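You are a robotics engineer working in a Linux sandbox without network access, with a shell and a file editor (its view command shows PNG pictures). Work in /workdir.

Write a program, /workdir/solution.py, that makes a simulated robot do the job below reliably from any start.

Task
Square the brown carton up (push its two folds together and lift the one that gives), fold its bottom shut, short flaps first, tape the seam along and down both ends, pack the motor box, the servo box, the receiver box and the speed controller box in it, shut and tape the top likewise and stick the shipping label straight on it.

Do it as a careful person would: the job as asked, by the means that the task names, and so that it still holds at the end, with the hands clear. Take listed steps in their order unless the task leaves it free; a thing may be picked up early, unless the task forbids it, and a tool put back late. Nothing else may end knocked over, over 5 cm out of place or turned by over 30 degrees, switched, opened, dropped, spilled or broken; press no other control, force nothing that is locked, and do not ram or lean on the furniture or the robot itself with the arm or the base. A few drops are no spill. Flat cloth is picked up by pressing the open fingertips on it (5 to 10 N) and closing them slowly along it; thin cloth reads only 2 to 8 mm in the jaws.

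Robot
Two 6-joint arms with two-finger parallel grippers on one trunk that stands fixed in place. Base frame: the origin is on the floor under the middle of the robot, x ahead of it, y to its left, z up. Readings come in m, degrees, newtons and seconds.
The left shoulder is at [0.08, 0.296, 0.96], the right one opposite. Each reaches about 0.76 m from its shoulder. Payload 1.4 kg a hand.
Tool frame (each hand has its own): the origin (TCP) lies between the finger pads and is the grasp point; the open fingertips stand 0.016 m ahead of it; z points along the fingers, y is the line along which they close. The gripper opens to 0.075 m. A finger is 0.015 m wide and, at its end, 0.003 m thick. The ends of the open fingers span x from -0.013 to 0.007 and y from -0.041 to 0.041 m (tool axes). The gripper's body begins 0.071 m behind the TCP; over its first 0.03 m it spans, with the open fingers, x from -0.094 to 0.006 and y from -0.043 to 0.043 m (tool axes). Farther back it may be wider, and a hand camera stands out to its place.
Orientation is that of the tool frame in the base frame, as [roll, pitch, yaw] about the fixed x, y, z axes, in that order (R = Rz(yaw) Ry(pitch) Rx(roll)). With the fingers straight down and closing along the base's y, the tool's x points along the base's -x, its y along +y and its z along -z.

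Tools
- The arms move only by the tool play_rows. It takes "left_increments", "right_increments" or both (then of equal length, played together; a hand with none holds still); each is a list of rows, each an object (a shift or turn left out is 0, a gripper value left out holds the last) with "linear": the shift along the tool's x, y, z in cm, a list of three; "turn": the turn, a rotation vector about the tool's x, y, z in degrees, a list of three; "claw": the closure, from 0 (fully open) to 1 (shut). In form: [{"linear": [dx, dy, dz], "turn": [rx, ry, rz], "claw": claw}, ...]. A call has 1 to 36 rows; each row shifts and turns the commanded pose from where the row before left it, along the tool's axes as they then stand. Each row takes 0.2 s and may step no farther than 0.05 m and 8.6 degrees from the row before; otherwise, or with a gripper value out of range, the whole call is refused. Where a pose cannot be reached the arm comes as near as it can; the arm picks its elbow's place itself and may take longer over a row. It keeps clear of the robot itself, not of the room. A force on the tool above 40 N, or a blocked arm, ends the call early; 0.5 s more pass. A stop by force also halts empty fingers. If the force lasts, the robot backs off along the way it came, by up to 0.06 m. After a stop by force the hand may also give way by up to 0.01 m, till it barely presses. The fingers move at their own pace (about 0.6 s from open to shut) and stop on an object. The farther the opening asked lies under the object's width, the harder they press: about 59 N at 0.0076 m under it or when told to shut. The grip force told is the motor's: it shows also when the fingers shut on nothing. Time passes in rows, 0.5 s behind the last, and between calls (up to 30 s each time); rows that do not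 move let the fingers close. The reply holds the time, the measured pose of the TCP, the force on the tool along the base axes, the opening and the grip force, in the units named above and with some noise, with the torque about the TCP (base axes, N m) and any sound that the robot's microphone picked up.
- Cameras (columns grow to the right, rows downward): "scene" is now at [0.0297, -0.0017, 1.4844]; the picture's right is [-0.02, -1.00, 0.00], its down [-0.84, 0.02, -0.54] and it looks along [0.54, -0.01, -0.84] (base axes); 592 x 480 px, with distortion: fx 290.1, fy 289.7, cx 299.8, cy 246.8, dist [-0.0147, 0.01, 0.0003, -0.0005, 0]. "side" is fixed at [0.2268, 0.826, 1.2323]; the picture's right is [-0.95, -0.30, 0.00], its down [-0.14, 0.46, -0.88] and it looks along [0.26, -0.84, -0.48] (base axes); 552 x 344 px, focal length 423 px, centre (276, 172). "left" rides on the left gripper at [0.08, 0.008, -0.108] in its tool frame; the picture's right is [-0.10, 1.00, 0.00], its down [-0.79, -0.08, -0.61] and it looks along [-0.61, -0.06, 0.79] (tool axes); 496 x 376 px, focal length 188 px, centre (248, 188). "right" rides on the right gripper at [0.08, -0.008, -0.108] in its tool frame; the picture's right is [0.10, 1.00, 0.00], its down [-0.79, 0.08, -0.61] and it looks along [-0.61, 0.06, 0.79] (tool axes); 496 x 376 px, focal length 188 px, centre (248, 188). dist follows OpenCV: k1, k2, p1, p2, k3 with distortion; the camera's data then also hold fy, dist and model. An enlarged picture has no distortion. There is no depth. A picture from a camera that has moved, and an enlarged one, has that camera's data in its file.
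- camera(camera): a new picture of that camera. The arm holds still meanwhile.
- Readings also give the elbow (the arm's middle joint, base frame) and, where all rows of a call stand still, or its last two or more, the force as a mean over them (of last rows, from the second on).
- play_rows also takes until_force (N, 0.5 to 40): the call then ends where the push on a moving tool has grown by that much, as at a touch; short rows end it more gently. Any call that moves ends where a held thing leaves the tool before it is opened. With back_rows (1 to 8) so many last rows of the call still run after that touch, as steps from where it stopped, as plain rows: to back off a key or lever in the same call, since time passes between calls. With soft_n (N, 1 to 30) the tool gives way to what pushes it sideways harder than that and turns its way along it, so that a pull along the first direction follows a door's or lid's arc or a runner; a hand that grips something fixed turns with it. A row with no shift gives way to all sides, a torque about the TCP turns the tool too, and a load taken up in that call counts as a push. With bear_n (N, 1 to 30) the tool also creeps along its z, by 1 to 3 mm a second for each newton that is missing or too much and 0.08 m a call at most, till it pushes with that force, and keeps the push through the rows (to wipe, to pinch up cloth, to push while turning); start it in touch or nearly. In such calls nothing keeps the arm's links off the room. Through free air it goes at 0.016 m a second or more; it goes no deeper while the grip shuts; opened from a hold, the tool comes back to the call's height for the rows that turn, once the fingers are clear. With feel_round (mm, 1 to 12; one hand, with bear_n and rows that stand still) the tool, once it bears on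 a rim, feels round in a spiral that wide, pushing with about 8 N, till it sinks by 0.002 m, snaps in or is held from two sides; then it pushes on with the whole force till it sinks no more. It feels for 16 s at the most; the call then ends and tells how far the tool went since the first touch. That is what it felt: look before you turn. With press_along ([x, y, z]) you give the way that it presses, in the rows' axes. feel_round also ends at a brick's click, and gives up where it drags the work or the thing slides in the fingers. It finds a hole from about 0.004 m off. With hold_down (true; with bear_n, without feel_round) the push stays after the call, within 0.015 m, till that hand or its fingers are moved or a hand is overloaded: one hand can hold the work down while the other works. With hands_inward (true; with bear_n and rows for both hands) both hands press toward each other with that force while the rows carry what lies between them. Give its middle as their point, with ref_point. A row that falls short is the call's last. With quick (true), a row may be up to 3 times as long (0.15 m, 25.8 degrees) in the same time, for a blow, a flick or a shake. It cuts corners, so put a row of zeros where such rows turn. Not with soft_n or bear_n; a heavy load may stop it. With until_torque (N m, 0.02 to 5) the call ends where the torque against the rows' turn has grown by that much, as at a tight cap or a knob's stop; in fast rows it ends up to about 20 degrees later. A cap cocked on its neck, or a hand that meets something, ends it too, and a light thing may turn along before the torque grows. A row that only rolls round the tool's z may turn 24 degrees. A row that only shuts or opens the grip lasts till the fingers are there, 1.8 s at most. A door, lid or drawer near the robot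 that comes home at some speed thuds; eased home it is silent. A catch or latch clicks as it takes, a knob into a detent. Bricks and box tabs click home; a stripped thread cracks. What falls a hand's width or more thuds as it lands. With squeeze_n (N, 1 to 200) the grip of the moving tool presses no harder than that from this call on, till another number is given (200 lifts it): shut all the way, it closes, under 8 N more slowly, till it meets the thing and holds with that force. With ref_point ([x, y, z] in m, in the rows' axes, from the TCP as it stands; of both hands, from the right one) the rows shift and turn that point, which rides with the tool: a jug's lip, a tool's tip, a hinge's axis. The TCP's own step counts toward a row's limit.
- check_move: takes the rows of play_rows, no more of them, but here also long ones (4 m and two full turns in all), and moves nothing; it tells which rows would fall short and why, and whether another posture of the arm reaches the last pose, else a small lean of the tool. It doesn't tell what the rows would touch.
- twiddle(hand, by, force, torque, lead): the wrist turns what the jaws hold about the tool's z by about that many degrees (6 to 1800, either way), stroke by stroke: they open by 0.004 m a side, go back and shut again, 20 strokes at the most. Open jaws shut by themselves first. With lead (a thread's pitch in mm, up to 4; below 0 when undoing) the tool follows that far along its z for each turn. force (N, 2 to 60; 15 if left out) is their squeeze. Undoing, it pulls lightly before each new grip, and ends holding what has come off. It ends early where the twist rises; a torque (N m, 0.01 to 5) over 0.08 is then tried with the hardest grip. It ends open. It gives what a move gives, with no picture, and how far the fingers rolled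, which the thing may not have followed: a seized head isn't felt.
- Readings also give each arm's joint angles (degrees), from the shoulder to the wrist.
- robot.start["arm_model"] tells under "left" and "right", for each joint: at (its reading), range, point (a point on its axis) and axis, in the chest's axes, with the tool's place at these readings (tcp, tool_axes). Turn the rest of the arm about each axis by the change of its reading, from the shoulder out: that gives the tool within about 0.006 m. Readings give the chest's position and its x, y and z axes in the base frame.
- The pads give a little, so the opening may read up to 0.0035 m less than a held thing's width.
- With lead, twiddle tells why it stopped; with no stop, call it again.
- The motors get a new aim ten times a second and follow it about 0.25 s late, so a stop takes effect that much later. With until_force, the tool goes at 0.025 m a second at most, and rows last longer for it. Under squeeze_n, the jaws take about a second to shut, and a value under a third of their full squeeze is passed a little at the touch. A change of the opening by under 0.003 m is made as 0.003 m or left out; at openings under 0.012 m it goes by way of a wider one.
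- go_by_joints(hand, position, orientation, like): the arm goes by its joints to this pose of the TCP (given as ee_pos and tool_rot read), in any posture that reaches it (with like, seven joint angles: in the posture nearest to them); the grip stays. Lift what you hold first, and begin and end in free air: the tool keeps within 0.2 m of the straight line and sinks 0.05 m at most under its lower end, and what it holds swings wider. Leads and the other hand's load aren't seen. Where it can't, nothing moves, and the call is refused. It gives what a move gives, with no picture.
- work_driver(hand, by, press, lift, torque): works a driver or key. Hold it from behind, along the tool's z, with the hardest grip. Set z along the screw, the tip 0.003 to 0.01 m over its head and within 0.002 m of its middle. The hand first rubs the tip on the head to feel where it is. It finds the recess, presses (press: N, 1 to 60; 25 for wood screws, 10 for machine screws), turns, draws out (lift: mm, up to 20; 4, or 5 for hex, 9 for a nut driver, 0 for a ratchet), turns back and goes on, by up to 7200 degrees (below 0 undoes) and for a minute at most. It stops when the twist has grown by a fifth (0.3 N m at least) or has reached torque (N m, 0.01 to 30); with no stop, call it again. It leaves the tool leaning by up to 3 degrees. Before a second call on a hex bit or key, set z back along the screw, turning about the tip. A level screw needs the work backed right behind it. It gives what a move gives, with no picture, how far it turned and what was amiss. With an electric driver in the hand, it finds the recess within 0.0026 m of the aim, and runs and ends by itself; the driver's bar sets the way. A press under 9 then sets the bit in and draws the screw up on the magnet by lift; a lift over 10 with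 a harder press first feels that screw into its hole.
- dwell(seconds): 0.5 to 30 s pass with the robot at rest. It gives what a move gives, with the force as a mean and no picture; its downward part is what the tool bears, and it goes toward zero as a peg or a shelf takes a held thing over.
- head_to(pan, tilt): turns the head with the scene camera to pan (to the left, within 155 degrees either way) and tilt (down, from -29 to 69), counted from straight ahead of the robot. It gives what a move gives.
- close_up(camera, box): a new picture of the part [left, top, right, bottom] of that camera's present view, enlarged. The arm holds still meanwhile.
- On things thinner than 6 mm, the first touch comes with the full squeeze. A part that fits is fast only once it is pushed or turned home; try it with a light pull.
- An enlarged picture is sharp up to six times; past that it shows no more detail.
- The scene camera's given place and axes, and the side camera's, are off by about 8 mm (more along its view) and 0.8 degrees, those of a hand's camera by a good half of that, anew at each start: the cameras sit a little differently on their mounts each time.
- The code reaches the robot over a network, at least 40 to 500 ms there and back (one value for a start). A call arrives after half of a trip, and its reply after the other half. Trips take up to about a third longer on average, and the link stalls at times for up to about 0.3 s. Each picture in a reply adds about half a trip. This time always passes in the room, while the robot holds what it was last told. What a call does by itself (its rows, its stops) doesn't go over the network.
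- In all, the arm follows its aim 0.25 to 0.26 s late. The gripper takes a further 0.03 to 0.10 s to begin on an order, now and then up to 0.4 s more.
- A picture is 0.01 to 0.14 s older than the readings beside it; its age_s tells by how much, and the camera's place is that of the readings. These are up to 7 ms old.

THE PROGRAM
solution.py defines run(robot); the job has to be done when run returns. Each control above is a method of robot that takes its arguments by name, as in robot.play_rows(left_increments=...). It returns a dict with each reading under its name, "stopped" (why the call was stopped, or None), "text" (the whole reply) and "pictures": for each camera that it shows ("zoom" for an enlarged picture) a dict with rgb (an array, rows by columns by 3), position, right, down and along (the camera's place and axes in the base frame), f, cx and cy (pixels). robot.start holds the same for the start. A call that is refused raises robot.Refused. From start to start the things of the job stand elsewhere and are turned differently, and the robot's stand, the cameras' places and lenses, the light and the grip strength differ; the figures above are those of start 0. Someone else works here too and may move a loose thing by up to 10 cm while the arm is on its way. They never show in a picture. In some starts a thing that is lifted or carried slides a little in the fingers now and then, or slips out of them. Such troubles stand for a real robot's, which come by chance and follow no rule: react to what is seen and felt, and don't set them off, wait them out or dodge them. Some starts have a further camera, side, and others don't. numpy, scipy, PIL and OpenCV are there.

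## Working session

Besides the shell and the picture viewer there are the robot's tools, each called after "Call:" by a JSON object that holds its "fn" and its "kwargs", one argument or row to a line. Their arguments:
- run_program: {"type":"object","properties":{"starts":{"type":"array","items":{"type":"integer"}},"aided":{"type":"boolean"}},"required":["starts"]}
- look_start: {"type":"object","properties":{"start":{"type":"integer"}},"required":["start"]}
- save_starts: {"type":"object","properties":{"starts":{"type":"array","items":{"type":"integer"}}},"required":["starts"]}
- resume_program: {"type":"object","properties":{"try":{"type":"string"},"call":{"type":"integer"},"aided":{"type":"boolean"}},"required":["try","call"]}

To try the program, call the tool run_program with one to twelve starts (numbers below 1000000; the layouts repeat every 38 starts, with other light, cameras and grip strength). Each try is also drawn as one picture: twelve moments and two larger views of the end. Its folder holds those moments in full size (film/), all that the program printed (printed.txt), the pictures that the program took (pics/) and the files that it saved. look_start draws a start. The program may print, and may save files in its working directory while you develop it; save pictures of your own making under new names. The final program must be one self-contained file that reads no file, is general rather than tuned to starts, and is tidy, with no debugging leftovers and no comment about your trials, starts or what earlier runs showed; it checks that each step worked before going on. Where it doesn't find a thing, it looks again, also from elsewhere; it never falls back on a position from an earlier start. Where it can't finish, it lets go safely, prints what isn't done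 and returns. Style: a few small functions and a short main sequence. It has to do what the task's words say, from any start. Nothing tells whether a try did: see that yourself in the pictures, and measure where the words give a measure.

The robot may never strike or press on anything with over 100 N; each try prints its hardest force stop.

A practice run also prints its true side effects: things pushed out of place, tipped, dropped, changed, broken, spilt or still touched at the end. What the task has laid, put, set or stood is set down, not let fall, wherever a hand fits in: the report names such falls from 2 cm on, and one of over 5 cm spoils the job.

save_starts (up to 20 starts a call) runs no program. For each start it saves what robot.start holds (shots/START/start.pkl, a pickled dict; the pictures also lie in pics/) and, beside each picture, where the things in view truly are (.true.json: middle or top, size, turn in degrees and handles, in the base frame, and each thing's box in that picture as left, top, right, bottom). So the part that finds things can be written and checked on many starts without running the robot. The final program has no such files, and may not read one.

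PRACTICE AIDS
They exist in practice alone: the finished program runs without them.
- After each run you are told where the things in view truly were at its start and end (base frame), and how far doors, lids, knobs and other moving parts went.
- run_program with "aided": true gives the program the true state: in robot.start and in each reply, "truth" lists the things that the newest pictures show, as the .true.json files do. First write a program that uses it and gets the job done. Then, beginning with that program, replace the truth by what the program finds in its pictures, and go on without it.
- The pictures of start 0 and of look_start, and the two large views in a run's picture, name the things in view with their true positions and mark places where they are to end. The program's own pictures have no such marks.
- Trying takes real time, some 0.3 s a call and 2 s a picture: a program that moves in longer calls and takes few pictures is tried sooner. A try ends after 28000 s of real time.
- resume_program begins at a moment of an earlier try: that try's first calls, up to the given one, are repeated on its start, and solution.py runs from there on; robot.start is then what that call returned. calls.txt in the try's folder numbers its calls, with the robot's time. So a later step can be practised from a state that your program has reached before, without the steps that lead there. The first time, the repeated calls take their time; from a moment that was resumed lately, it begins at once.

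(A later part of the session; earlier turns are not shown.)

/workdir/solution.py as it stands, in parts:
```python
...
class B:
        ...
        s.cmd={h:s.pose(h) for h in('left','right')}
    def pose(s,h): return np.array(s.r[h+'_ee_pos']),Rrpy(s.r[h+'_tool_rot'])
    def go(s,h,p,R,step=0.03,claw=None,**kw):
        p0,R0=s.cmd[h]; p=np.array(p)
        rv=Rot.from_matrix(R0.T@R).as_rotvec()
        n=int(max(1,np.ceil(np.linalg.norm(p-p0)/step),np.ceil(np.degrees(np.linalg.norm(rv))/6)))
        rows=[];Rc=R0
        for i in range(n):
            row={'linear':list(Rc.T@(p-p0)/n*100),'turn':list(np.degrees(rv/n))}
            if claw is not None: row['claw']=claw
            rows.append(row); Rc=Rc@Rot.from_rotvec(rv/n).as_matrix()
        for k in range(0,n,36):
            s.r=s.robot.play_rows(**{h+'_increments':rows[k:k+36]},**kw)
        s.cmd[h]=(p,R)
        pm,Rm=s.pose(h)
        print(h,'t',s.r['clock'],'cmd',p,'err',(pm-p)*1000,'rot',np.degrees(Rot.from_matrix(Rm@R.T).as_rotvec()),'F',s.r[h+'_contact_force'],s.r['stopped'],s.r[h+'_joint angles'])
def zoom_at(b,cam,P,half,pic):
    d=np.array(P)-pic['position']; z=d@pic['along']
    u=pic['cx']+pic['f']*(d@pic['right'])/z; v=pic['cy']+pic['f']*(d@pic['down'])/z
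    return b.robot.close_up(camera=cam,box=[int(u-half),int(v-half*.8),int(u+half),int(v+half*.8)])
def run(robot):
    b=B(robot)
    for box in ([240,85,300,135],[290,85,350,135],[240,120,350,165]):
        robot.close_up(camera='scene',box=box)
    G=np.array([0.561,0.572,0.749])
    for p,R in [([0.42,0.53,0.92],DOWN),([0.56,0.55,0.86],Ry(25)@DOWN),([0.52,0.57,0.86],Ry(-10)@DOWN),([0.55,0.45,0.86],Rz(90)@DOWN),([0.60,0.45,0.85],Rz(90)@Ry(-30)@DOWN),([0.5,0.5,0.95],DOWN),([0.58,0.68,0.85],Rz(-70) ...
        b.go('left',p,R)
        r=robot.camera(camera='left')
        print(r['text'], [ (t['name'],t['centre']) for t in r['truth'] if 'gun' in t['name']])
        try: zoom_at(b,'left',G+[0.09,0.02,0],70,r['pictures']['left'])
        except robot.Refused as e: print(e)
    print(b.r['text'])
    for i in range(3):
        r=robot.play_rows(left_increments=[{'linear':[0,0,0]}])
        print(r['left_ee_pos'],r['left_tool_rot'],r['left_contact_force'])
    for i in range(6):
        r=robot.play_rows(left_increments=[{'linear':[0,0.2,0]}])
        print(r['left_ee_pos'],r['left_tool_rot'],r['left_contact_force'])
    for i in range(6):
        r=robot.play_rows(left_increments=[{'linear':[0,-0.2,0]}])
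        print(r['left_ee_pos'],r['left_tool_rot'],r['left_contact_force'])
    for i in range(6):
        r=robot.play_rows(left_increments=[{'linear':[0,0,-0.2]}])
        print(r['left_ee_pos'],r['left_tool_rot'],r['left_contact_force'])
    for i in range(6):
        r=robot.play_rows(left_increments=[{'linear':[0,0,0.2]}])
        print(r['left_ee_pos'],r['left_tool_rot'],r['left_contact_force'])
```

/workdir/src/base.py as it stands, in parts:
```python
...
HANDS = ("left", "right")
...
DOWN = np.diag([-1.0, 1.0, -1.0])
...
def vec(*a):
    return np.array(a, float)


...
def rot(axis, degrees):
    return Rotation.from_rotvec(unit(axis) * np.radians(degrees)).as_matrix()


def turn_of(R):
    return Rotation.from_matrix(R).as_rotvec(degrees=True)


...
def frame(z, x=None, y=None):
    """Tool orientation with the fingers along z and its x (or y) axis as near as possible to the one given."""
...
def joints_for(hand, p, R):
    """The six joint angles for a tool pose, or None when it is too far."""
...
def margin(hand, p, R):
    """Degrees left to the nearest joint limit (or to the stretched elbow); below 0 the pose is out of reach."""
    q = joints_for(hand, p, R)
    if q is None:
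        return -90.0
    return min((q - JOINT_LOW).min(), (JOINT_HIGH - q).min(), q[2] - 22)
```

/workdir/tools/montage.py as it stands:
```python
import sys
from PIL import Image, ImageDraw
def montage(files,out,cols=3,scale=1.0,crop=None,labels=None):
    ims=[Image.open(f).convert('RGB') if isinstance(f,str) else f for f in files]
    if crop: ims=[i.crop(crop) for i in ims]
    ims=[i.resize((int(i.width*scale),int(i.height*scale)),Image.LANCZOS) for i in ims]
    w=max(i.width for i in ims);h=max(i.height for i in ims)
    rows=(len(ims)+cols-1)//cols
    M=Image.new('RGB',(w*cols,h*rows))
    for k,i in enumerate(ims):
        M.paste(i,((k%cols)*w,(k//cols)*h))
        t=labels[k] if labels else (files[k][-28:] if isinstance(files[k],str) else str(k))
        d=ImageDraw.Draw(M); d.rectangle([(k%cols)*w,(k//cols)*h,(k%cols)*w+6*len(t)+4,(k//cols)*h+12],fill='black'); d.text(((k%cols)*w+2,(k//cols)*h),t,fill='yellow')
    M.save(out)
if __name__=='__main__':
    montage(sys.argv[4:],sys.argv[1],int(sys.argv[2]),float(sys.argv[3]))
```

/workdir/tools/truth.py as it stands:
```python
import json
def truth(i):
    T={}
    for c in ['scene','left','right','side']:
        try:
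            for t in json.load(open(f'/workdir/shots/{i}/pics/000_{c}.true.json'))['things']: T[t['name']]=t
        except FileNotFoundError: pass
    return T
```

```bash
cd /workdir; cat > src/dev.py <<'E'
import json, pickle
np.set_printoptions(precision=4,suppress=True,linewidth=220)
def Rrpy(a): return Rotation.from_euler('xyz',a,degrees=True).as_matrix()
class B:
    def __init__(s,robot):
        s.robot=robot; s.r=robot.start; s.T={}; s.note(s.r)
        s.cmd={h:s.pose(h) for h in HANDS}
    def note(s,r):
        for t in r.get('truth',[]) or []: s.T[t['name']]=t
    def pose(s,h): return np.array(s.r[h+'_ee_pos']),Rrpy(s.r[h+'_tool_rot'])
    def path(s,tag='',step=0.03,ang=6,claw=None,quiet=False,**kw):
        """left=[(p,R),..], right=[...]: way points played together"""
        W={h:[s.cmd[h]]+[(np.array(p,float),R) for p,R in kw.pop(h)] for h in HANDS if h in kw}
        K=max(len(w) for w in W.values())
        for w in W.values(): w+= [w[-1]]*(K-len(w))
        P={h:[] for h in W}
        for k in range(K-1):
            n=1
            for w in W.values():
                n=max(n,int(np.ceil(np.linalg.norm(w[k+1][0]-w[k][0])/step-1e-6)),int(np.ceil(np.linalg.norm(turn_of(w[k][1].T@w[k+1][1]))/ang-1e-6)))
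            for h,w in W.items():
                rv=turn_of(w[k][1].T@w[k+1][1])
                for i in range(1,n+1):
                    P[h].append((w[k][0]+(w[k+1][0]-w[k][0])*i/n, w[k][1]@Rotation.from_rotvec(rv*i/n,degrees=True).as_matrix()))
        N=len(next(iter(P.values())))
        for h in P:
            m=min(margin(h,*x) for x in P[h])
            if m<1: print('!! margin',tag,h,m,joints_for(h,*min(P[h],key=lambda x:margin(h,*x))))
        for k in range(0,N,36):
            a={}
            for h in P:
                rows=[];pc,Rc=s.cmd[h]
                for p,R in P[h][k:k+36]:
                    row={'linear':(Rc.T@(p-pc)*100).tolist(),'turn':turn_of(Rc.T@R).tolist()}
                    if claw is not None:
                        c=claw.get(h) if isinstance(claw,dict) else claw
                        if c is not None: row['claw']=c
                    rows.append(row); pc,Rc=p,R
                a[h+'_increments']=rows; s.cmd[h]=(pc,Rc)
            s.r=s.robot.play_rows(**a,**kw); s.note(s.r)
            extra=[l for l in s.r['text'].split('\n') if not l.startswith(('left_','right_','chest','head','clock','left joints','right joints'))]
            if extra: print('   ',extra)
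            if s.r['stopped']: break
        for h in P:
            pm,Rm=s.pose(h); p,R=s.cmd[h]
            if not quiet: print(f"{tag} {h[0]} t={s.r['clock']} at",pm,'err',((pm-p)*1000).round(1),'rot',turn_of(Rm@R.T).round(1),'F',s.r[h+'_contact_force'],'gap',s.r[h+'_finger_gap'],s.r['stopped'] or '')
            if s.r['stopped'] or np.linalg.norm(pm-p)>0.04: s.cmd[h]=(pm,Rm)
        return s.r
    def go(s,h,p,R=None,tag='',**kw):
        return s.path(tag,**{h:[(p,s.cmd[h][1] if R is None else R)]},**kw)
    def by(s,h,d,tag='',**kw):
        return s.go(h,s.cmd[h][0]+np.array(d),None,tag,**kw)
    def grip(s,h,c,**kw):
        return s.path('grip',claw=c,**{h:[s.cmd[h]]},**kw)
    def pic(s,cam):
        r=s.robot.camera(camera=cam); s.note(r); s.last=r; return r['pictures'][cam]
    def zoom(s,cam,P,half):
        if cam in ('scene','side'): pic=s.robot.start['pictures'][cam] if not hasattr(s,'cams') or cam not in s.cams else s.cams[cam]
        else: pic=s.pic(cam)
        d=np.array(P)-pic['position']; z=d@pic['along']
        u=pic['cx']+pic['f']*(d@pic['right'])/z; v=pic['cy']+pic['f']*(d@pic['down'])/z
        k=half*pic['f']/z; H,Wd=pic['rgb'].shape[:2]
        r=s.robot.close_up(camera=cam,box=[int(max(0,u-k)),int(max(0,v-k*H/Wd)),int(min(Wd,u+k)),int(min(H,v+k*H/Wd))]); s.note(r); s.last=r
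        return r['pictures']['zoom']
    def carton(s,r=None):
        T={t['name']:t for t in (r or s.last).get('truth',[])}
        c=T.get('brown carton')
        print('   carton',c and (c['centre'],c['yaw'],c['tilt']),{n[13:].replace('bottom','B').replace('top','T').replace(' flap',''):t['now'] for n,t in T.items() if n.startswith('brown carton') and 'now' in t})
E
cat > build.sh <<'E'
#!/bin/sh
cd /workdir; cat src/base.py src/dev.py "$@" > solution.py; python3 -m py_compile solution.py; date
E
chmod +x build.sh
cat > exp/e1.py <<'E'
def run(robot):
    b=B(robot)
    b.path('park',left=[(vec(0.36,0.30,0.90),DOWN)],right=[(vec(0.33,-0.10,0.86),DOWN)])
    for k,(p,R) in enumerate([(vec(0.40,0.14,0.92),DOWN),(vec(0.40,0.14,0.86),DOWN),(vec(0.40,0.2,0.86),rot(X,-35)@DOWN),(vec(0.42,0.14,0.86),rot(Y,-30)@DOWN),(vec(0.40,0.2,0.86),rot(Z,-60)@rot(Y,-30)@DOWN)]):
        b.go('left',p,R,'look'); b.pic('left')
    b.go('left',vec(0.36,0.30,0.90),DOWN)
    h='right'
    b.go(h,vec(0.40,-0.2,0.76),DOWN,claw=1)
    b.go(h,vec(0.40,-0.2,0.72),DOWN,'touch',until_force=8)
    print(b.r['text'])
    b.by(h,[0,0,0],'still')
    for i in range(4): b.by(h,[0,0,-0.003],'press')
    b.zoom('side',b.pose(h)[0]+0.05*Z,0.13)
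    for i in range(7): b.by(h,[0,0,0.003],'lift')
    b.by(h,[0,0,-0.02],'press20',step=0.004)
    b.by(h,[0,0,0],'still')
    b.by(h,[0,0,0.02],'lift20',step=0.004)
    b.by(h,[0,0,0.1])
    b.go(h,vec(0.40,-0.1,0.86),DOWN,claw=0)
    b.zoom('side',b.pose(h)[0]+0.08*Z,0.18)
    b.go('left',vec(0.36,0.12,0.90),rot(Z,-90)@rot(Y,-50)@DOWN)
    b.pic('left')
    b.go(h,vec(0.42,-0.1,0.86),frame(X,x=-Z))
    b.zoom('scene',b.pose(h)[0]-0.08*X,0.18);b.pic('left')
    b.go(h,vec(0.42,-0.1,0.86),frame(X,x=-Y))
    b.zoom('scene',b.pose(h)[0]-0.08*X,0.18);b.pic('left')
E
./build.sh exp/e1.py
```

```text
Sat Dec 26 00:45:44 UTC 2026
```

Call:
{"fn": "run_program", "kwargs": {
  "starts": [19],
  "aided": true
}}

```text
start 19: the program ran to its end; ended at 47 s after 41 calls; force stops 0; side effects: none; picture: runs/005_start19/film.png
truly, at the start (base frame, m): brown carton middle [0.475, 0.135, 0.722], turned -90.0 degrees; motor box middle [0.502, -0.391, 0.739], turned 152.0 degrees; brown carton inside top [0.43, 0.135, 0.798], turned -90.0 degrees; servo box middle [0.644, -0.156, 0.735], turned -66.0 degrees; receiver box middle [0.577, -0.298, 0.732], turned -25.0 degrees; speed controller box middle [0.414, -0.396, 0.734], turned 88.0 degrees; shipping label middle [0.61, 0.33, 0.795], turned -90.0 degrees; brown carton left bottom flap middle [0.39, 0.165, 0.728], turned to 0.0 degrees (shut 90.0, open 0.0); brown carton front bottom flap middle [0.386, 0.135, 0.722], turned to 0.0 degrees (shut 90.0, open 0.0); brown carton left wall middle [0.475, 0.165, 0.728], turned to 2.0 degrees (shut 90.0, open 0.0); brown carton back bottom flap middle [0.386, -0.015, 0.731], turned to 0.0 degrees (shut 90.0, open 0.0); brown carton left top flap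 middle [0.56, 0.165, 0.728], turned to 0.0 degrees (shut 90.0, open 0.0); brown carton back wall middle [0.475, -0.015, 0.731], turned to 178.0 degrees (shut 90.0, open 0.0); brown carton right bottom flap middle [0.39, -0.045, 0.724], turned to -0.0 degrees (shut 90.0, open 0.0); brown carton front top flap middle [0.564, 0.135, 0.722], turned to 0.0 degrees (shut 90.0, open 0.0); brown carton right wall middle [0.475, -0.045, 0.724], turned to 2.0 degrees (shut 90.0, open 0.0)
truly, at the end (base frame, m): brown carton middle [0.475, 0.135, 0.722], turned -90.0 degrees; motor box middle [0.502, -0.391, 0.739], turned 152.0 degrees; brown carton inside top [0.43, 0.135, 0.798], turned -90.0 degrees; servo box middle [0.644, -0.156, 0.735], turned -66.0 degrees; receiver box middle [0.577, -0.298, 0.732], turned -25.0 degrees; speed controller box middle [0.414, -0.396, 0.734], turned 88.0 degrees; shipping label middle [0.61, 0.33, 0.795], turned -90.0 degrees; brown carton right bottom flap middle [0.39, -0.045, 0.724], turned to -0.0 degrees (shut 90.0, open 0.0); brown carton right wall middle [0.475, -0.045, 0.724], turned to 2.0 degrees (shut 90.0, open 0.0); brown carton back bottom flap middle [0.386, -0.015, 0.731], turned to 0.0 degrees (shut 90.0, open 0.0); brown carton back wall middle [0.475, -0.015, 0.731], turned to 178.0 degrees (shut 90.0, open 0.0); brown carton left bottom flap middle [0.39, 0.165, 0.728], turned to 0.0 degrees (shut 90.0, open 0.0); brown carton front bottom flap middle [0.386, 0.135, 0.722], turned to 0.0 degrees (shut 90.0, open 0.0); brown carton right top flap middle [0.56, -0.045, 0.724], turned to -0.0 degrees (shut 90.0, open 0.0); brown carton back top flap middle [0.564, -0.015, 0.731], turned to 0.0 degrees (shut 90.0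, open 0.0); brown carton left wall middle [0.475, 0.165, 0.728], turned to 2.0 degrees (shut 90.0, open 0.0)
truly, parts that move: brown carton left bottom flap turns from 90 (shut) to 0 (open) degrees: 0 at the start, 0 to 0 on the way, 0 at the end; brown carton front bottom flap turns from 90 (shut) to 0 (open) degrees: 0 at the start, 0 to 0 on the way, 0 at the end; brown carton left wall turns from 90 (shut) to 0 (open) degrees: 2 at the start, 2 to 2 on the way, 2 at the end; brown carton back bottom flap turns from 90 (shut) to 0 (open) degrees: 0 at the start, 0 to 0 on the way, 0 at the end; brown carton left top flap turns from 90 (shut) to 0 (open) degrees: 0 at the start, 0 to 0 on the way, 0 at the end; brown carton back wall turns from 90 (shut) to 0 (open) degrees: 178 at the start, 178 to 178 on the way, 178 at the end; brown carton right bottom flap turns from 90 (shut) to 0 (open) degrees: -0 at the start, -0 to -0 on the way, -0 at the end; brown carton front top flap turns from 90 (shut) to 0 (open) degrees: 0 at the start, 0 to 0 on the way, 0 at the end
press r t=21.3 at [ 0.4007 -0.2004  0.7343] err [0.  0.5 2.2] rot [-0.1 -0.  -0. ] F [1.0, -0.2, 7.0] gap 0.0 
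press r t=22.0 at [ 0.4007 -0.2009  0.7335] err [0.  0.  4.4] rot [-0.1  0.1 -0. ] F [2.7, 0.1, 11.3] gap 0.0 
press r t=22.8 at [ 0.4003 -0.2008  0.7327] err [-0.4  0.1  6.6] rot [-0.2  0.3 -0. ] F [-0.7, -0.8, 19.7] gap 0.0 
press r t=23.5 at [ 0.4001 -0.2008  0.7322] err [-0.6  0.1  9.1] rot [-0.2  0.4  0. ] F [0.6, -0.5, 22.3] gap 0.0 
lift r t=24.4 at [ 0.4003 -0.2009  0.7331] err [-0.4  0.   7. ] rot [-0.2  0.3 -0. ] F [4.8, 0.7, 16.3] gap 0.0 
lift r t=25.1 at [ 0.4006 -0.2013  0.7336] err [-0.1 -0.4  4.5] rot [-0.1  0.2 -0.1] F [3.6, 2.1, 12.4] gap 0.0 
lift r t=25.9 at [ 0.4009 -0.2007  0.734 ] err [0.2 0.2 1.9] rot [-0.1  0.1 -0. ] F [4.2, 0.6, 7.6] gap 0.0 
lift r t=26.6 at [ 0.4006 -0.2011  0.735 ] err [-0.1 -0.2 -0.1] rot [ 0.  -0.1  0. ] F [3.0, 0.6, 2.5] gap 0.0 
lift r t=27.4 at [ 0.4002 -0.2014  0.7363] err [-0.5 -0.5 -1.8] rot [-0.1 -0.  -0. ] F [0.3, 0.6, -1.7] gap 0.0 
lift r t=28.1 at [ 0.4003 -0.201   0.7383] err [-0.4 -0.1 -2.8] rot [-0.1 -0.  -0. ] F [0.9, -1.2, -2.4] gap 0.0 
lift r t=28.9 at [ 0.4002 -0.201   0.7423] err [-0.5 -0.1 -1.8] rot [-0.1 -0.  -0. ] F [2.3, -0.2, -3.1] gap 0.0 
press20 r t=30.5 at [ 0.4001 -0.2009  0.7325] err [-0.6  0.   8.4] rot [-0.2  0.3 -0. ] F [-0.1, -1.4, 21.1] gap 0.0 
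still r t=31.2 at [ 0.4001 -0.201   0.7325] err [-0.6 -0.1  8.4] rot [-0.2  0.3 -0. ] F [-1.2, -2.2, 19.8] gap 0.0 
lift20 r t=32.8 at [ 0.4001 -0.2008  0.7421] err [-0.6  0.1 -2. ] rot [-0.1  0.1 -0.1] F [0.0, 0.4, -2.1] gap 0.0 
 r t=34.1 at [ 0.4006 -0.2014  0.8419] err [-0.1 -0.5 -2.2] rot [-0.1  0.1 -0.1] F [-1.0, 0.2, -2.3] gap 0.0 
 r t=35.5 at [ 0.3999 -0.1005  0.8602] err [-0.1 -0.5  0.2] rot [0.2 0.1 0.2] F [-6.8, -3.8, 0.0] gap 0.0749 
 l t=39.5 at [0.3593 0.1218 0.9006] err [-0.7  1.8  0.6] rot [-0.3 -0.2  0. ] F [-2.9, 0.2, -0.2] gap 0.0749 
!! margin  right -14.011957202826977 [  45.9168   42.022   149.99   -102.012   135.9168    0.    ]
    ['right hand out of reach, approached as far as the arm can: row 15 (row 15: joint 4 at its end (1 is at the shoulder); short by 0.001 m and 5.0 degrees)']
 r t=43.1 at [ 0.4198 -0.0985  0.8607] err [-0.2  1.5  0.7] rot [ 0.3  5.  -0.1] F [0.1, -0.7, 2.7] gap 0.0749 
!! margin  right -15.340509694127633 [  51.5556   54.7854  138.5551 -103.3405  141.5556  -90.    ]
 r t=46.8 at [ 0.4207 -0.098   0.8619] err [0.7 2.  1.9] rot [ 0.6  5.6 -0.4] F [-1.1, -0.8, 4.9] gap 0.0749
```

```bash
cd /workdir; head -42 runs/005_start19/printed.txt | grep -v '^left_\|^chest\|^head'| cut -c1-200; python3 tools/montage.py v/b.png 4 0.85 $(ls runs/005_start19/pics/*.png | tail -n +5)
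```

```text
park l t=3.4 at [0.3593 0.3009 0.8989] err [-0.7  0.9 -1.1] rot [ 0.1 -0.1  0. ] F [-1.9, -0.8, 0.8] gap 0.0749 
park r t=3.4 at [ 0.3281 -0.0989  0.8601] err [-1.9  1.1  0.1] rot [-0.   0.2  0.1] F [-5.0, -3.9, -0.3] gap 0.0749 
look l t=5.1 at [0.3998 0.1398 0.919 ] err [-0.2 -0.2 -1. ] rot [-0.2 -0.2 -0.3] F [-8.2, 3.4, -0.9] gap 0.0749 
look l t=6.2 at [0.4001 0.1399 0.8609] err [ 0.1 -0.1  0.9] rot [-0.2 -0.2 -0.2] F [-0.6, 0.6, 1.4] gap 0.0749 
look l t=8.0 at [0.4009 0.2    0.8595] err [ 0.9  0.  -0.5] rot [ 0.1 -0.2  0.1] F [-3.9, -1.7, 0.9] gap 0.0749 
look l t=10.2 at [0.4183 0.1392 0.8588] err [-1.7 -0.8 -1.2] rot [-0.3  0.2 -0.2] F [-4.4, 3.3, 0.1] gap 0.0749 
look l t=12.8 at [0.4006 0.2006 0.8596] err [ 0.6  0.6 -0.4] rot [-0.3 -0.3 -0.1] F [-4.6, 0.2, -0.4] gap 0.0749 
 l t=16.0 at [0.3596 0.3005 0.8992] err [-0.4  0.5 -0.8] rot [-0.2 -0.2 -0.2] F [-6.4, -0.8, -1.1] gap 0.0749 
 r t=17.7 at [ 0.4008 -0.2012  0.7594] err [ 0.8 -1.2 -0.6] rot [-0.1 -0.1 -0.1] F [-4.9, -1.2, 2.1] gap 0.0 
    ["stopped in row 2 (right hand): the force on the tool changed by as much as was asked; the commanded pose now lies on the row's line, as far along as the tool got"]
touch r t=19.8 at [ 0.4007 -0.2009  0.7351] err [ 0.7 -0.9 15.1] rot [-0.2 -0.2  0.1] F [4.1, 0.1, 1.4] gap 0.0 stopped in row 2 (right hand): the force on the tool changed by as much as was asked; th
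clock: 19.8
right_ee_pos: [0.4007, -0.2009, 0.7351]
right_tool_rot: [-179.8, 0.2, -179.9]
right_contact_force: [4.1, 0.1, 1.4]
right_torque: [-0.04, 0.02, 0.06]
right_finger_gap: 0.0
right_gripper_force: 45.4
right_joint angles: [14.5, 45.8, 0.0, 99.9, 34.2, 90.2, 14.5]
right_elbow: [0.262, -0.2471, 1.1441]
right joints allow a turn about the tool's z of: [100.0, -140.0]
stopped in row 2 (right hand): the force on the tool changed by as much as was asked; the commanded pose now lies on the row's line, as far along as the tool got
still r t=20.5 at [ 0.4006 -0.2009  0.735 ] err [-0.1  0.  -0.1] rot [0. 0. 0.] F [3.3, -0.1, 1.4] gap 0.0 
press r t=21.3 at [ 0.4007 -0.2004  0.7343] err [0.  0.5 2.2] rot [-0.1 -0.  -0. ] F [1.0, -0.2, 7.0] gap 0.0 
press r t=22.0 at [ 0.4007 -0.2009  0.7335] err [0.  0.  4.4] rot [-0.1  0.1 -0. ] F [2.7, 0.1, 11.3] gap 0.0 
press r t=22.8 at [ 0.4003 -0.2008  0.7327] err [-0.4  0.1  6.6] rot [-0.2  0.3 -0. ] F [-0.7, -0.8, 19.7] gap 0.0 
press r t=23.5 at [ 0.4001 -0.2008  0.7322] err [-0.6  0.1  9.1] rot [-0.2  0.4  0. ] F [0.6, -0.5, 22.3] gap 0.0 
lift r t=24.4 at [ 0.4003 -0.2009  0.7331] err [-0.4  0.   7. ] rot [-0.2  0.3 -0. ] F [4.8, 0.7, 16.3] gap 0.0 
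lift r t=25.1 at [ 0.4006 -0.2013  0.7336] err [-0.1 -0.4  4.5] rot [-0.1  0.2 -0.1] F [3.6, 2.1, 12.4] gap 0.0 
lift r t=25.9 at [ 0.4009 -0.2007  0.734 ] err [0.2 0.2 1.9] rot [-0.1  0.1 -0. ] F [4.2, 0.6, 7.6] gap 0.0 
lift r t=26.6 at [ 0.4006 -0.2011  0.735 ] err [-0.1 -0.2 -0.1] rot [ 0.  -0.1  0. ] F [3.0, 0.6, 2.5] gap 0.0 
```

View /workdir/v/b.png

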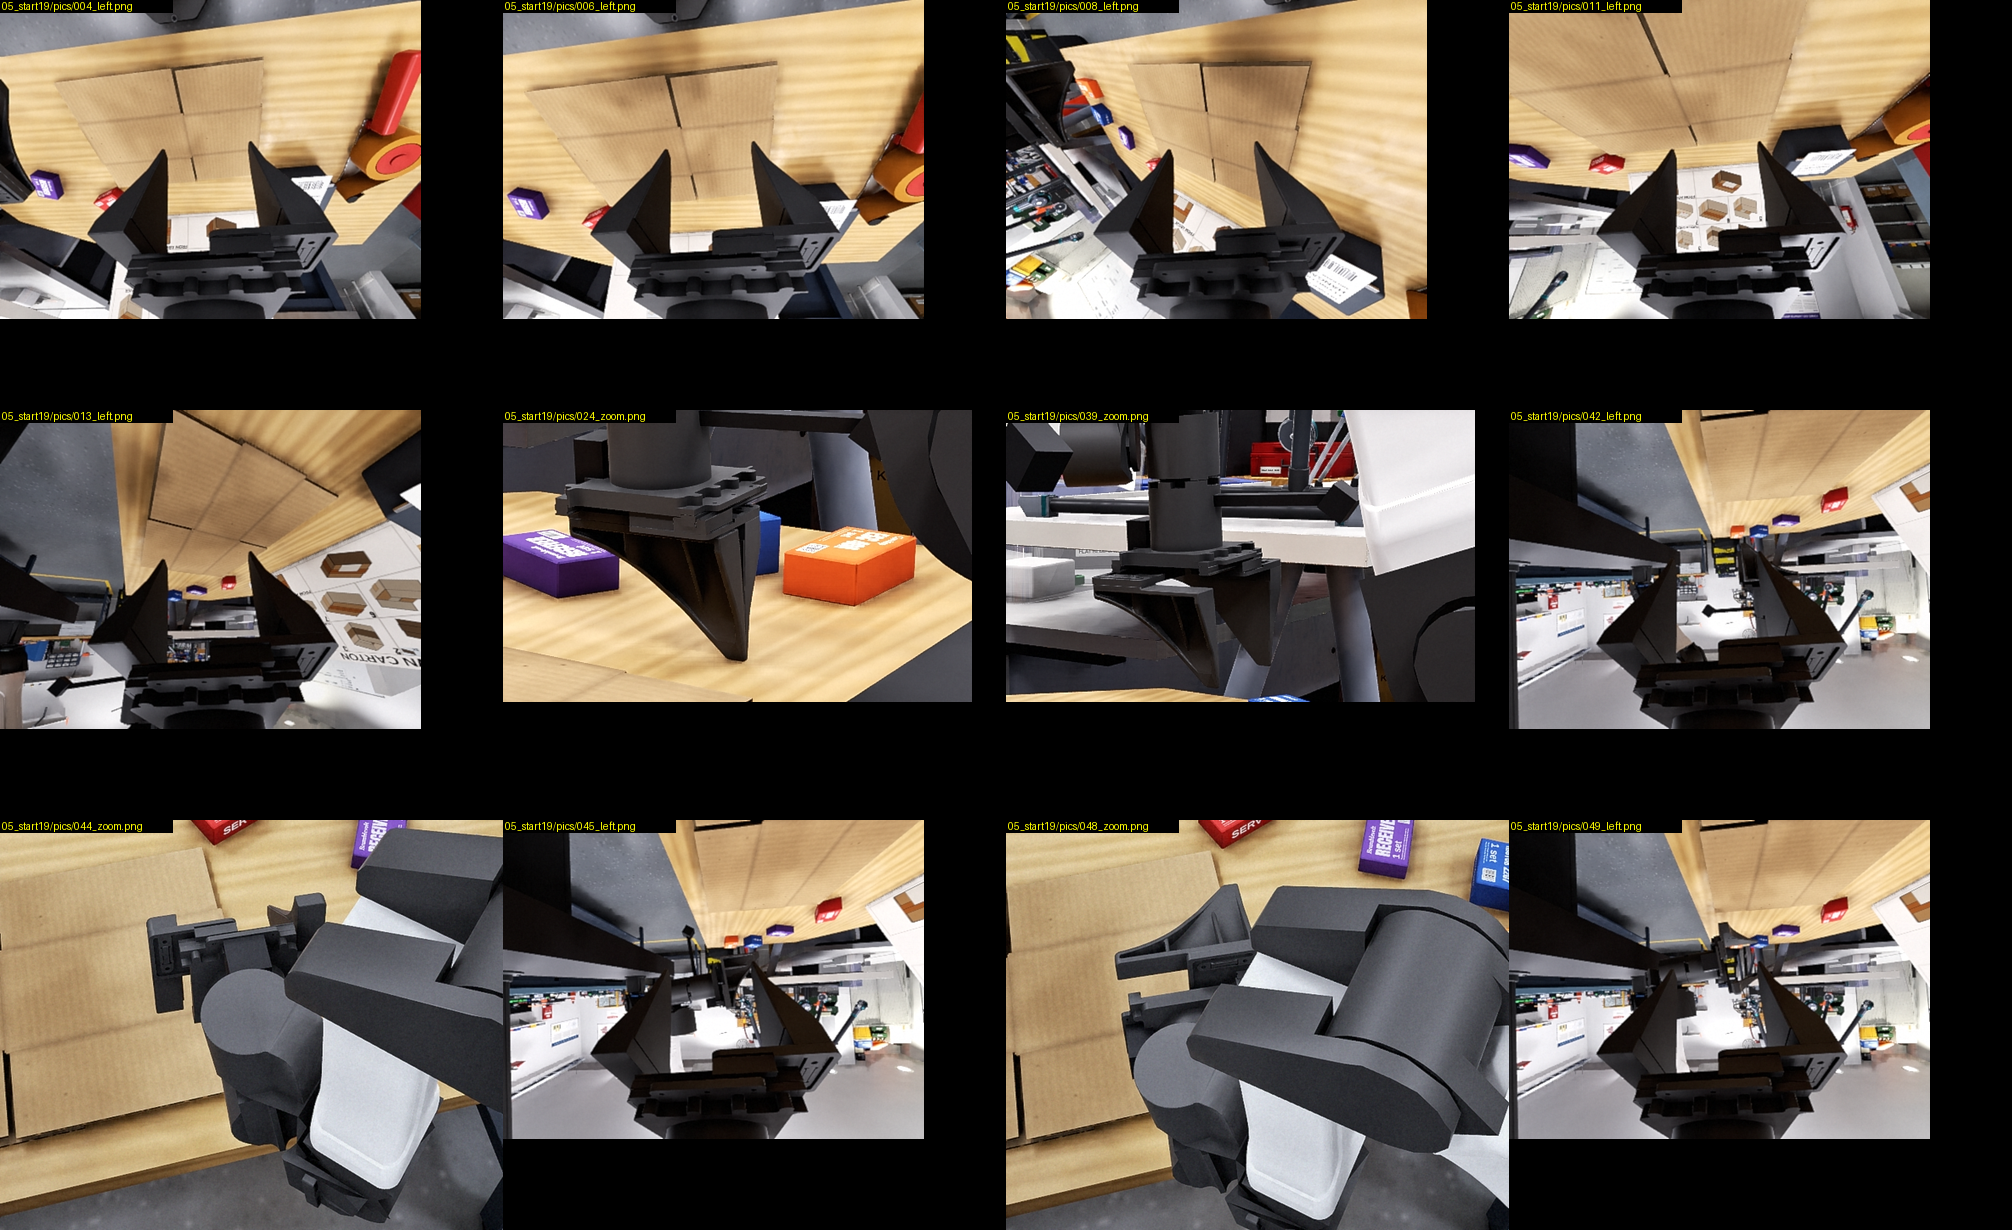

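```bash
cd /workdir; cat > exp/e2.py <<'E'
def tip(p,R): return (np.array(p,float)-0.016*R[:,2]+0.003*R[:,0],R)
def run(robot):
    b=B(robot)
    C=vec(0.475,0.135,0.72); a=-Y; bb=X
    RL=rot(Z,-10)@rot(X,-50)@DOWN; RR=rot(Z,25)@rot(X,45)@DOWN
    fl=C-0.105*a-0.03*bb; hr=C+0.105*a-0.03*bb
    b.path('over',left=[tip(fl-0.015*a+0.08*Z,RL),tip(fl-0.015*a+0.02*Z,RL)],right=[tip(hr+0.17*a+0.08*Z,RR),tip(hr+0.17*a+0.02*Z,RR)],claw=1)
    b.by('left',[0,0,-0.03],'touch',until_force=6)
    b.by('right',[0,0,-0.03],'touch',until_force=6)
    b.zoom('side',C+0.08*a+0.05*Z,0.3); b.carton()
    b.path('in',left=[(b.cmd['left'][0]+0.015*a,RL)],right=[(b.cmd['right'][0]-0.025*a+0.0005*Z,RR)],step=0.005)
    b.zoom('side',C+0.08*a+0.05*Z,0.3); b.carton()
    def arc(t,r=0.13): return tip(hr+r*(np.cos(np.radians(t))*a+np.sin(np.radians(t))*Z),RR)
    b.path('lift',right=[arc(3,0.138),arc(8,0.134),arc(15)],step=0.004)
    b.zoom('side',C+0.08*a+0.05*Z,0.3); b.carton()
    b.path('arc',right=[arc(t) for t in range(20,61,5)],step=0.012)
    b.zoom('side',C+0.08*a+0.05*Z,0.3); b.carton()
    b.path('arc',right=[arc(t) for t in range(65,91,5)],step=0.012)
    b.zoom('side',C+0.08*a+0.05*Z,0.3); b.carton()
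    b.path('back',right=[arc(t) for t in range(85,39,-5)],step=0.012)
    b.zoom('scene',C+0.08*a+0.05*Z,0.3); b.carton()
    b.path('arc',right=[arc(t) for t in range(45,116,5)],step=0.012)
    b.zoom('side',C+0.08*a+0.05*Z,0.3); b.carton()
    b.path('back',right=[arc(t) for t in range(110,44,-5)],step=0.012)
    b.zoom('scene',C+0.08*a+0.05*Z,0.3); b.carton()
    robot.dwell(seconds=10)
    b.zoom('scene',C+0.08*a+0.05*Z,0.3); b.carton()
E
./build.sh exp/e2.py
```

```text
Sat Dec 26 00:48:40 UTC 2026
```

Call:
{"fn": "run_program", "kwargs": {
  "starts": [19],
  "aided": true
}}

```text
start 19: the program ran to its end; ended at 34 s after 20 calls; force stops 1, the hardest at 40 N; side effects: spares label feed is still touched; picture: runs/006_start19/film.png
truly, at the start (base frame, m): brown carton middle [0.475, 0.135, 0.722], turned -90.0 degrees; motor box middle [0.502, -0.391, 0.739], turned 152.0 degrees; brown carton inside top [0.43, 0.135, 0.798], turned -90.0 degrees; servo box middle [0.644, -0.156, 0.735], turned -66.0 degrees; receiver box middle [0.577, -0.298, 0.732], turned -25.0 degrees; speed controller box middle [0.414, -0.396, 0.734], turned 88.0 degrees; shipping label middle [0.61, 0.33, 0.795], turned -90.0 degrees; brown carton left bottom flap middle [0.39, 0.165, 0.728], turned to 0.0 degrees (shut 90.0, open 0.0); brown carton front bottom flap middle [0.386, 0.135, 0.722], turned to 0.0 degrees (shut 90.0, open 0.0); brown carton left wall middle [0.475, 0.165, 0.728], turned to 2.0 degrees (shut 90.0, open 0.0); brown carton back bottom flap middle [0.386, -0.015, 0.731], turned to 0.0 degrees (shut 90.0, open 0.0); brown carton left top flap middle [0.56, 0.165, 0.728], turned to 0.0 degrees (shut 90.0, open 0.0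); brown carton back wall middle [0.475, -0.015, 0.731], turned to 178.0 degrees (shut 90.0, open 0.0); brown carton right bottom flap middle [0.39, -0.045, 0.724], turned to -0.0 degrees (shut 90.0, open 0.0); brown carton front top flap middle [0.564, 0.135, 0.722], turned to 0.0 degrees (shut 90.0, open 0.0); brown carton right wall middle [0.475, -0.045, 0.724], turned to 2.0 degrees (shut 90.0, open 0.0)
truly, at the end (base frame, m): brown carton middle [0.475, 0.136, 0.722], turned -90.0 degrees; motor box middle [0.502, -0.391, 0.739], turned 152.0 degrees; brown carton inside top [0.431, 0.136, 0.798], turned -90.0 degrees; servo box middle [0.644, -0.156, 0.735], turned -66.0 degrees; receiver box middle [0.577, -0.298, 0.732], turned -25.0 degrees; speed controller box middle [0.414, -0.396, 0.734], turned 88.0 degrees; shipping label middle [0.61, 0.33, 0.795], turned -90.0 degrees; brown carton back wall middle [0.475, -0.014, 0.731], turned to 178.0 degrees (shut 90.0, open 0.0); brown carton back bottom flap middle [0.386, -0.014, 0.731], turned to 0.0 degrees (shut 90.0, open 0.0); brown carton right bottom flap middle [0.39, -0.044, 0.724], turned to 0.0 degrees (shut 90.0, open 0.0); brown carton left wall middle [0.476, 0.166, 0.728], turned to 2.0 degrees (shut 90.0, open 0.0); brown carton left bottom flap middle [0.391, 0.166, 0.728], turned to 0.0 degrees (shut 90.0, open 0.0); brown carton back top flap middle [0.564, -0.015, 0.731], turned to 0.0 degrees (shut 90.0, open 0.0); brown carton front bottom flap middle [0.387, 0.136, 0.722], turned to 0.0 degrees (shut 90.0, open 0.0); brown carton left top flap middle [0.56, 0.165, 0.728], turned to 0.0 degrees (shut 90.0, open 0.0); brown carton front top flap middle [0.564, 0.135, 0.722], turned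 to 0.0 degrees (shut 90.0, open 0.0)
truly, parts that move: brown carton left bottom flap turns from 90 (shut) to 0 (open) degrees: 0 at the start, 0 to 0 on the way, 0 at the end; brown carton front bottom flap turns from 90 (shut) to 0 (open) degrees: 0 at the start, 0 to 0 on the way, 0 at the end; brown carton left wall turns from 90 (shut) to 0 (open) degrees: 2 at the start, 2 to 2 on the way, 2 at the end; brown carton back bottom flap turns from 90 (shut) to 0 (open) degrees: 0 at the start, 0 to 0 on the way, 0 at the end; brown carton left top flap turns from 90 (shut) to 0 (open) degrees: 0 at the start, 0 to 0 on the way, 0 at the end; brown carton back wall turns from 90 (shut) to 0 (open) degrees: 178 at the start, 178 to 178 on the way, 178 at the end; brown carton right bottom flap turns from 90 (shut) to 0 (open) degrees: -0 at the start, -0 to -0 on the way, 0 at the end; brown carton front top flap turns from 90 (shut) to 0 (open) degrees: 0 at the start, 0 to 0 on the way, 0 at the end
  carton ([0.475, 0.136, 0.722], -90.0, 0) {'left wall': 2.0, 'left B': 0.0, 'back wall': 178.0, 'right wall': 2.0, 'right B': 0.0, 'back B': 0.0, 'front B': 0.0, 'left T': 0.0, 'back T': 0.0}
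!! margin arc right -90.0 None
    ['the left forearm leant on something, up to 4 N']
arc r t=15.1 at [0.4705 0.0285 0.8593] err [23.4 10.  -2. ] rot [ 3.3 -7.4 -0. ] F [-7.5, -1.2, -0.9] gap 0.0 
   carton ([0.475, 0.136, 0.722], -90.0, 0) {'left wall': 2.0, 'back wall': 178.0, 'left B': 0.0, 'back B': 0.0, 'right wall': 2.0, 'right B': 0.0, 'front B': 0.0, 'left T': 0.0, 'back T': 0.0}
    ['the left forearm leant on something, up to 4 N']
back r t=17.8 at [ 0.4482 -0.0807  0.8163] err [1.1 0.4 1.4] rot [ 0.2 -0.2 -0.2] F [7.1, 1.2, -0.5] gap 0.0 
   carton ([0.475, 0.136, 0.722], -90.0, 0) {'left wall': 2.0, 'right wall': 2.0, 'left B': 0.0, 'back wall': 178.0, 'right B': 0.0, 'back B': 0.0, 'front B': 0.0, 'left T': 0.0, 'back T': 0.0}
!! margin arc right -90.0 None
    ["right hand out of reach, approached as far as the arm can: row 11 (row 11: the arm can't take that pose from this posture; short by 0.011 m and 0.0 degrees)"]
arc r t=20.6 at [0.4732 0.0306 0.86  ] err [ 26.1 -42.8  10.9] rot [ 3.7 -8.2 -0. ] F [-8.3, -2.0, -1.1] gap 0.0 
   carton ([0.475, 0.136, 0.722], -90.0, 0) {'left wall': 2.0, 'back wall': 178.0, 'left B': 0.0, 'back B': 0.0, 'right wall': 2.0, 'right B': 0.0, 'front B': 0.0, 'left T': 0.0, 'back T': 0.0}
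!! margin back right -90.0 None
    ['right hand out of reach, approached as far as the arm can: row 2 (row 2: joint 4 at its end (1 is at the shoulder); short by 0.01 m and 2.0 degrees)', 'stops so far: 1, the hardest at 40 N', 'stopped in row 2 (right hand): the force on the tool passed its limit at 40 N (the readings are from after the stop); the commanded pose is now the measured one']
back r t=23.1 at [0.448  0.0207 0.7862] err [  0.9  94.1 -37. ] rot [-1.1  0.4  0.1] F [2.5, 1.0, 0.4] gap 0.0 stopped in row 2 (right hand): the force on the tool passed its limit at 40 N (the readings are from after the stop); the commanded pose is now the measured one
   carton ([0.475, 0.136, 0.722], -90.0, 0) {'back wall': 178.0, 'back B': 0.0, 'right wall': 2.0, 'right B': 0.0, 'left wall': 2.0, 'left B': 0.0, 'back T': 0.0, 'front B': 0.0, 'left T': 0.0}
   carton ([0.475, 0.136, 0.722], -90.0, 0) {'back wall': 178.0, 'back B': 0.0, 'right wall': 2.0, 'right B': 0.0, 'left wall': 2.0, 'left B': 0.0, 'back T': 0.0, 'front B': 0.0, 'left T': 0.0}
```

```bash
cd /workdir; head -18 runs/006_start19/printed.txt | cut -c1-260; python3 tools/montage.py v/b.png 3 1 $(ls runs/006_start19/pics/*.png | tail -n +5 | head -6)
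```

```text
over l t=3.8 at [0.4434 0.2675 0.7518] err [-0.8 -0.1  1.5] rot [-0.2  0.2  0. ] F [-10.3, -3.5, 4.1] gap 0.0 
over r t=3.8 at [ 0.4468 -0.1518  0.7512] err [-0.3 -0.3 -0.1] rot [-0.3 -0.  -0.1] F [-7.8, 0.0, 2.6] gap 0.0 
    ['the left forearm leant on something, up to 8 N', "stopped in row 1 (left hand): the force on the tool changed by as much as was asked; the commanded pose now lies on the row's line, as far along as the tool got"]
touch l t=4.9 at [0.4434 0.2675 0.7486] err [-0.8 -0.1 28.3] rot [-0.2  0.2  0. ] F [-2.4, -0.9, 0.9] gap 0.0 stopped in row 1 (left hand): the force on the tool changed by as much as was asked; the commanded pose now lies on the row's line, as far along as th
    ["stopped in row 1 (right hand): the force on the tool changed by as much as was asked; the commanded pose now lies on the row's line, as far along as the tool got"]
touch r t=5.8 at [ 0.4464 -0.1515  0.7508] err [-0.7  0.  29.5] rot [-0.3 -0.  -0.1] F [4.4, 0.0, -1.3] gap 0.0 stopped in row 1 (right hand): the force on the tool changed by as much as was asked; the commanded pose now lies on the row's line, as far along as
   carton ([0.475, 0.135, 0.722], -90.0, 0) {'left wall': 2.0, 'right wall': 2.0, 'left B': 0.0, 'right B': -0.0, 'back wall': 178.0, 'back B': 0.0, 'front B': 0.0, 'left T': 0.0, 'front T': 0.0}
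    ['the left forearm leant on something, up to 15 N']
in l t=7.6 at [0.4443 0.2561 0.7488] err [0.9 3.6 0.2] rot [ 0.1 -0.1  0.2] F [4.0, 4.5, 0.5] gap 0.0 
in r t=7.6 at [ 0.4472 -0.1274  0.7521] err [ 0.8 -0.9  0.8] rot [-0.  -0.2 -0. ] F [-10.3, -1.1, 3.3] gap 0.0 
   carton ([0.475, 0.135, 0.722], -90.0, 0) {'right wall': 2.0, 'left wall': 2.0, 'right B': -0.0, 'left B': 0.0, 'back wall': 178.0, 'back B': 0.0, 'front B': 0.0, 'left T': 0.0, 'back T': 0.0}
    ['the left forearm leant on something, up to 4 N']
lift r t=10.9 at [ 0.448  -0.1086  0.7632] err [ 0.9 -1.5 -1.8] rot [-0.2 -0.4  0.1] F [1.6, 0.3, -2.0] gap 0.0 
   carton ([0.475, 0.136, 0.722], -90.0, 0) {'right wall': 2.0, 'right B': 0.0, 'left wall': 2.0, 'back wall': 178.0, 'left B': 0.0, 'back B': 0.0, 'front B': 0.0, 'left T': 0.0, 'back T': 0.0}
arc r t=13.3 at [ 0.4482 -0.0476  0.8437] err [ 1.1 -1.1 -0.2] rot [ 0.1 -0.6 -0. ] F [-8.0, -1.7, -0.6] gap 0.0 
   carton ([0.475, 0.136, 0.722], -90.0, 0) {'left wall': 2.0, 'left B': 0.0, 'back wall': 178.0, 'right wall': 2.0, 'right B': 0.0, 'back B': 0.0, 'front B': 0.0, 'left T': 0.0, 'back T': 0.0}
!! margin arc right -90.0 None
    ['the left forearm leant on something, up to 4 N']
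```

View /workdir/v/b.png

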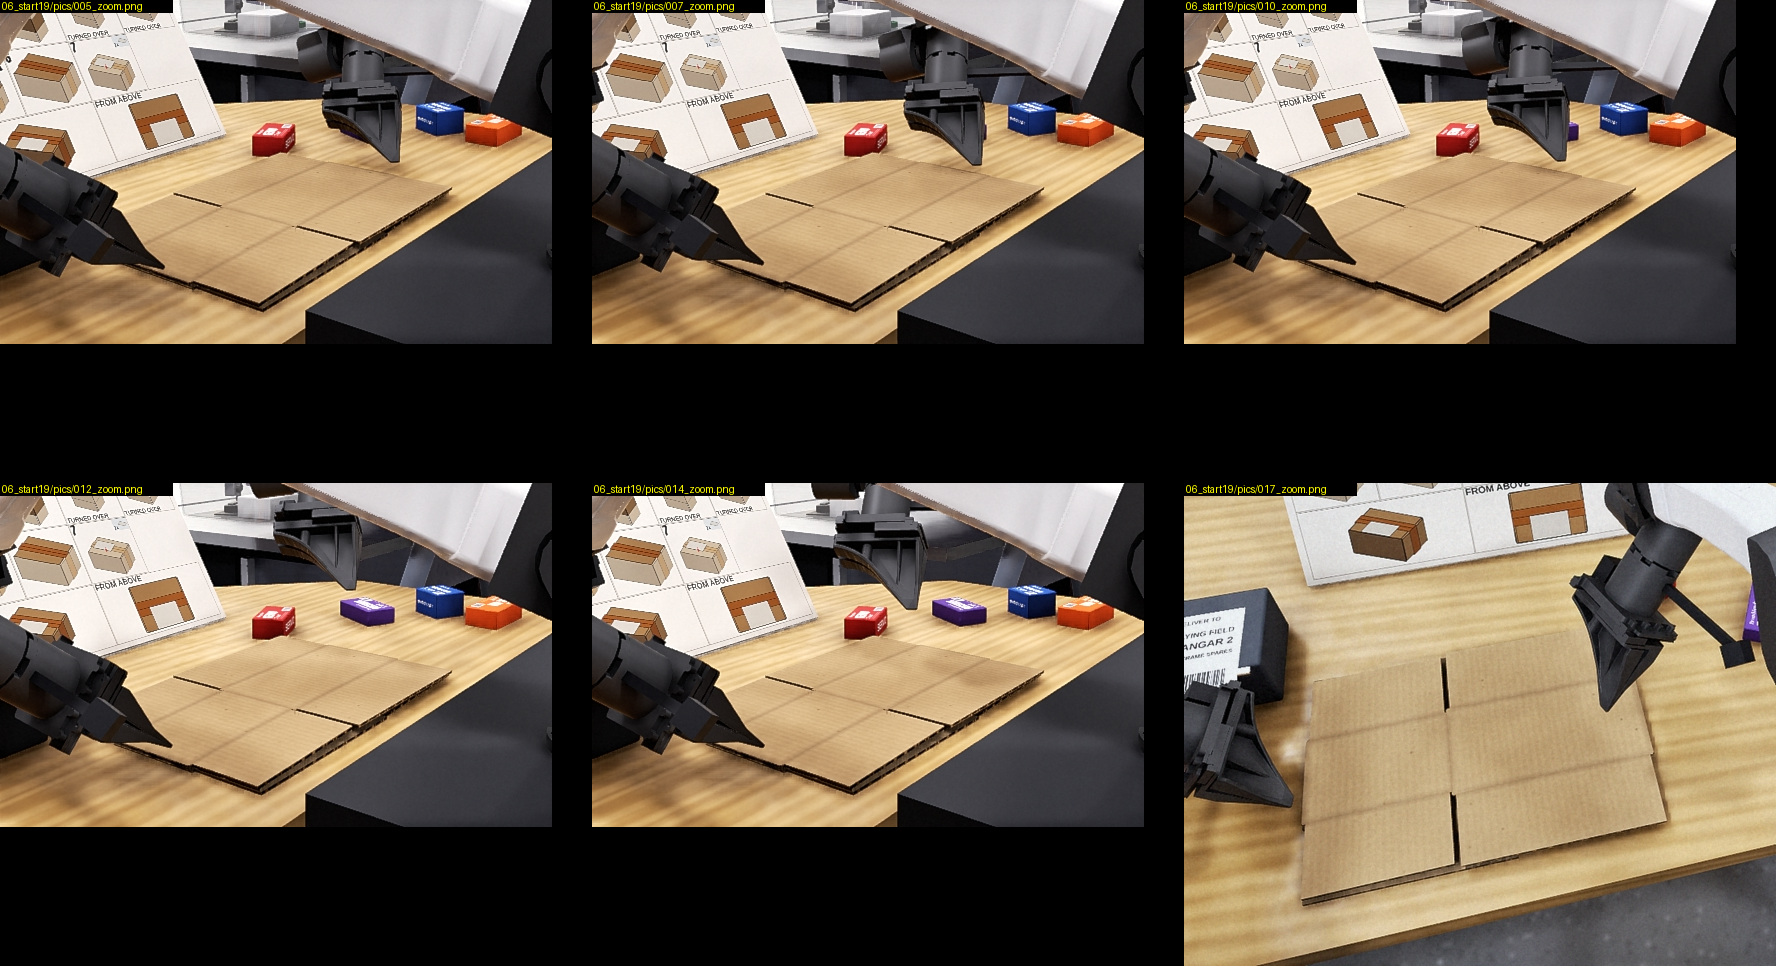

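```bash
cd /workdir; cat > src/vision0.py <<'E'
def project(pic, points):
    d = np.atleast_2d(points) - pic["position"]
    depth = np.maximum(d @ pic["along"], 1e-3)
    x, y = d @ pic["right"] / depth, d @ pic["down"] / depth
    if "dist" in pic:
        k1, k2, p1, p2, k3 = pic["dist"]
        r2 = x * x + y * y
        g = 1 + r2 * (k1 + r2 * (k2 + r2 * k3))
        x, y = x * g + 2 * p1 * x * y + p2 * (r2 + 2 * x * x), y * g + p1 * (r2 + 2 * y * y) + 2 * p2 * x * y
    return np.column_stack([pic["cx"] + pic["f"] * x, pic["cy"] + pic.get("fy", pic["f"]) * y])
E
cat > tools/common.py <<'E'
import sys,pickle,json,glob
sys.path.insert(0,'/workdir/tools')
exec(open('/workdir/src/base.py').read()); exec(open('/workdir/src/vision0.py').read())
from PIL import Image,ImageDraw
from montage import montage
from truth import truth
np.set_printoptions(precision=4,suppress=True,linewidth=200)
def load(png):
    p=json.load(open(png[:-4]+'.json')); p={k:(np.array(v) if isinstance(v,list) else v) for k,v in p.items()}
    p['rgb']=np.array(Image.open(png).convert('RGB')); return p
def start(i): return pickle.load(open(f'/workdir/shots/{i}/start.pkl','rb'))
def ortho(pic,z=0.72,x0=0.1,x1=0.95,y0=-0.65,y1=0.8,res=0.003):
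    xs=np.arange(x1,x0,-res); ys=np.arange(y1,y0,-res)
    G=np.stack(np.meshgrid(xs,ys,[z],indexing='ij'),-1).reshape(-1,3)
    uv=project(pic,G).reshape(len(xs),len(ys),2).astype(np.float32)-0.5
    return cv2.remap(pic['rgb'],uv[...,0],uv[...,1],cv2.INTER_CUBIC)
E
python3 - <<'E'
exec(open('tools/common.py').read())
ims=[]
for i in range(38):
    o=ortho(start(i)['pictures']['scene'],res=0.004)
    im=Image.fromarray(o); d=ImageDraw.Draw(im)
    for x in np.arange(0.2,0.95,0.2): d.line([(0,(0.95-x)/0.004),(400,(0.95-x)/0.004)],fill='cyan')
    for y in np.arange(-0.6,0.8,0.3): d.line([((0.8-y)/0.004,0),((0.8-y)/0.004,300)],fill='cyan')
    ims.append(im)
montage(ims,'v/a.png',5,1)
E
```

```text
(no output)
```

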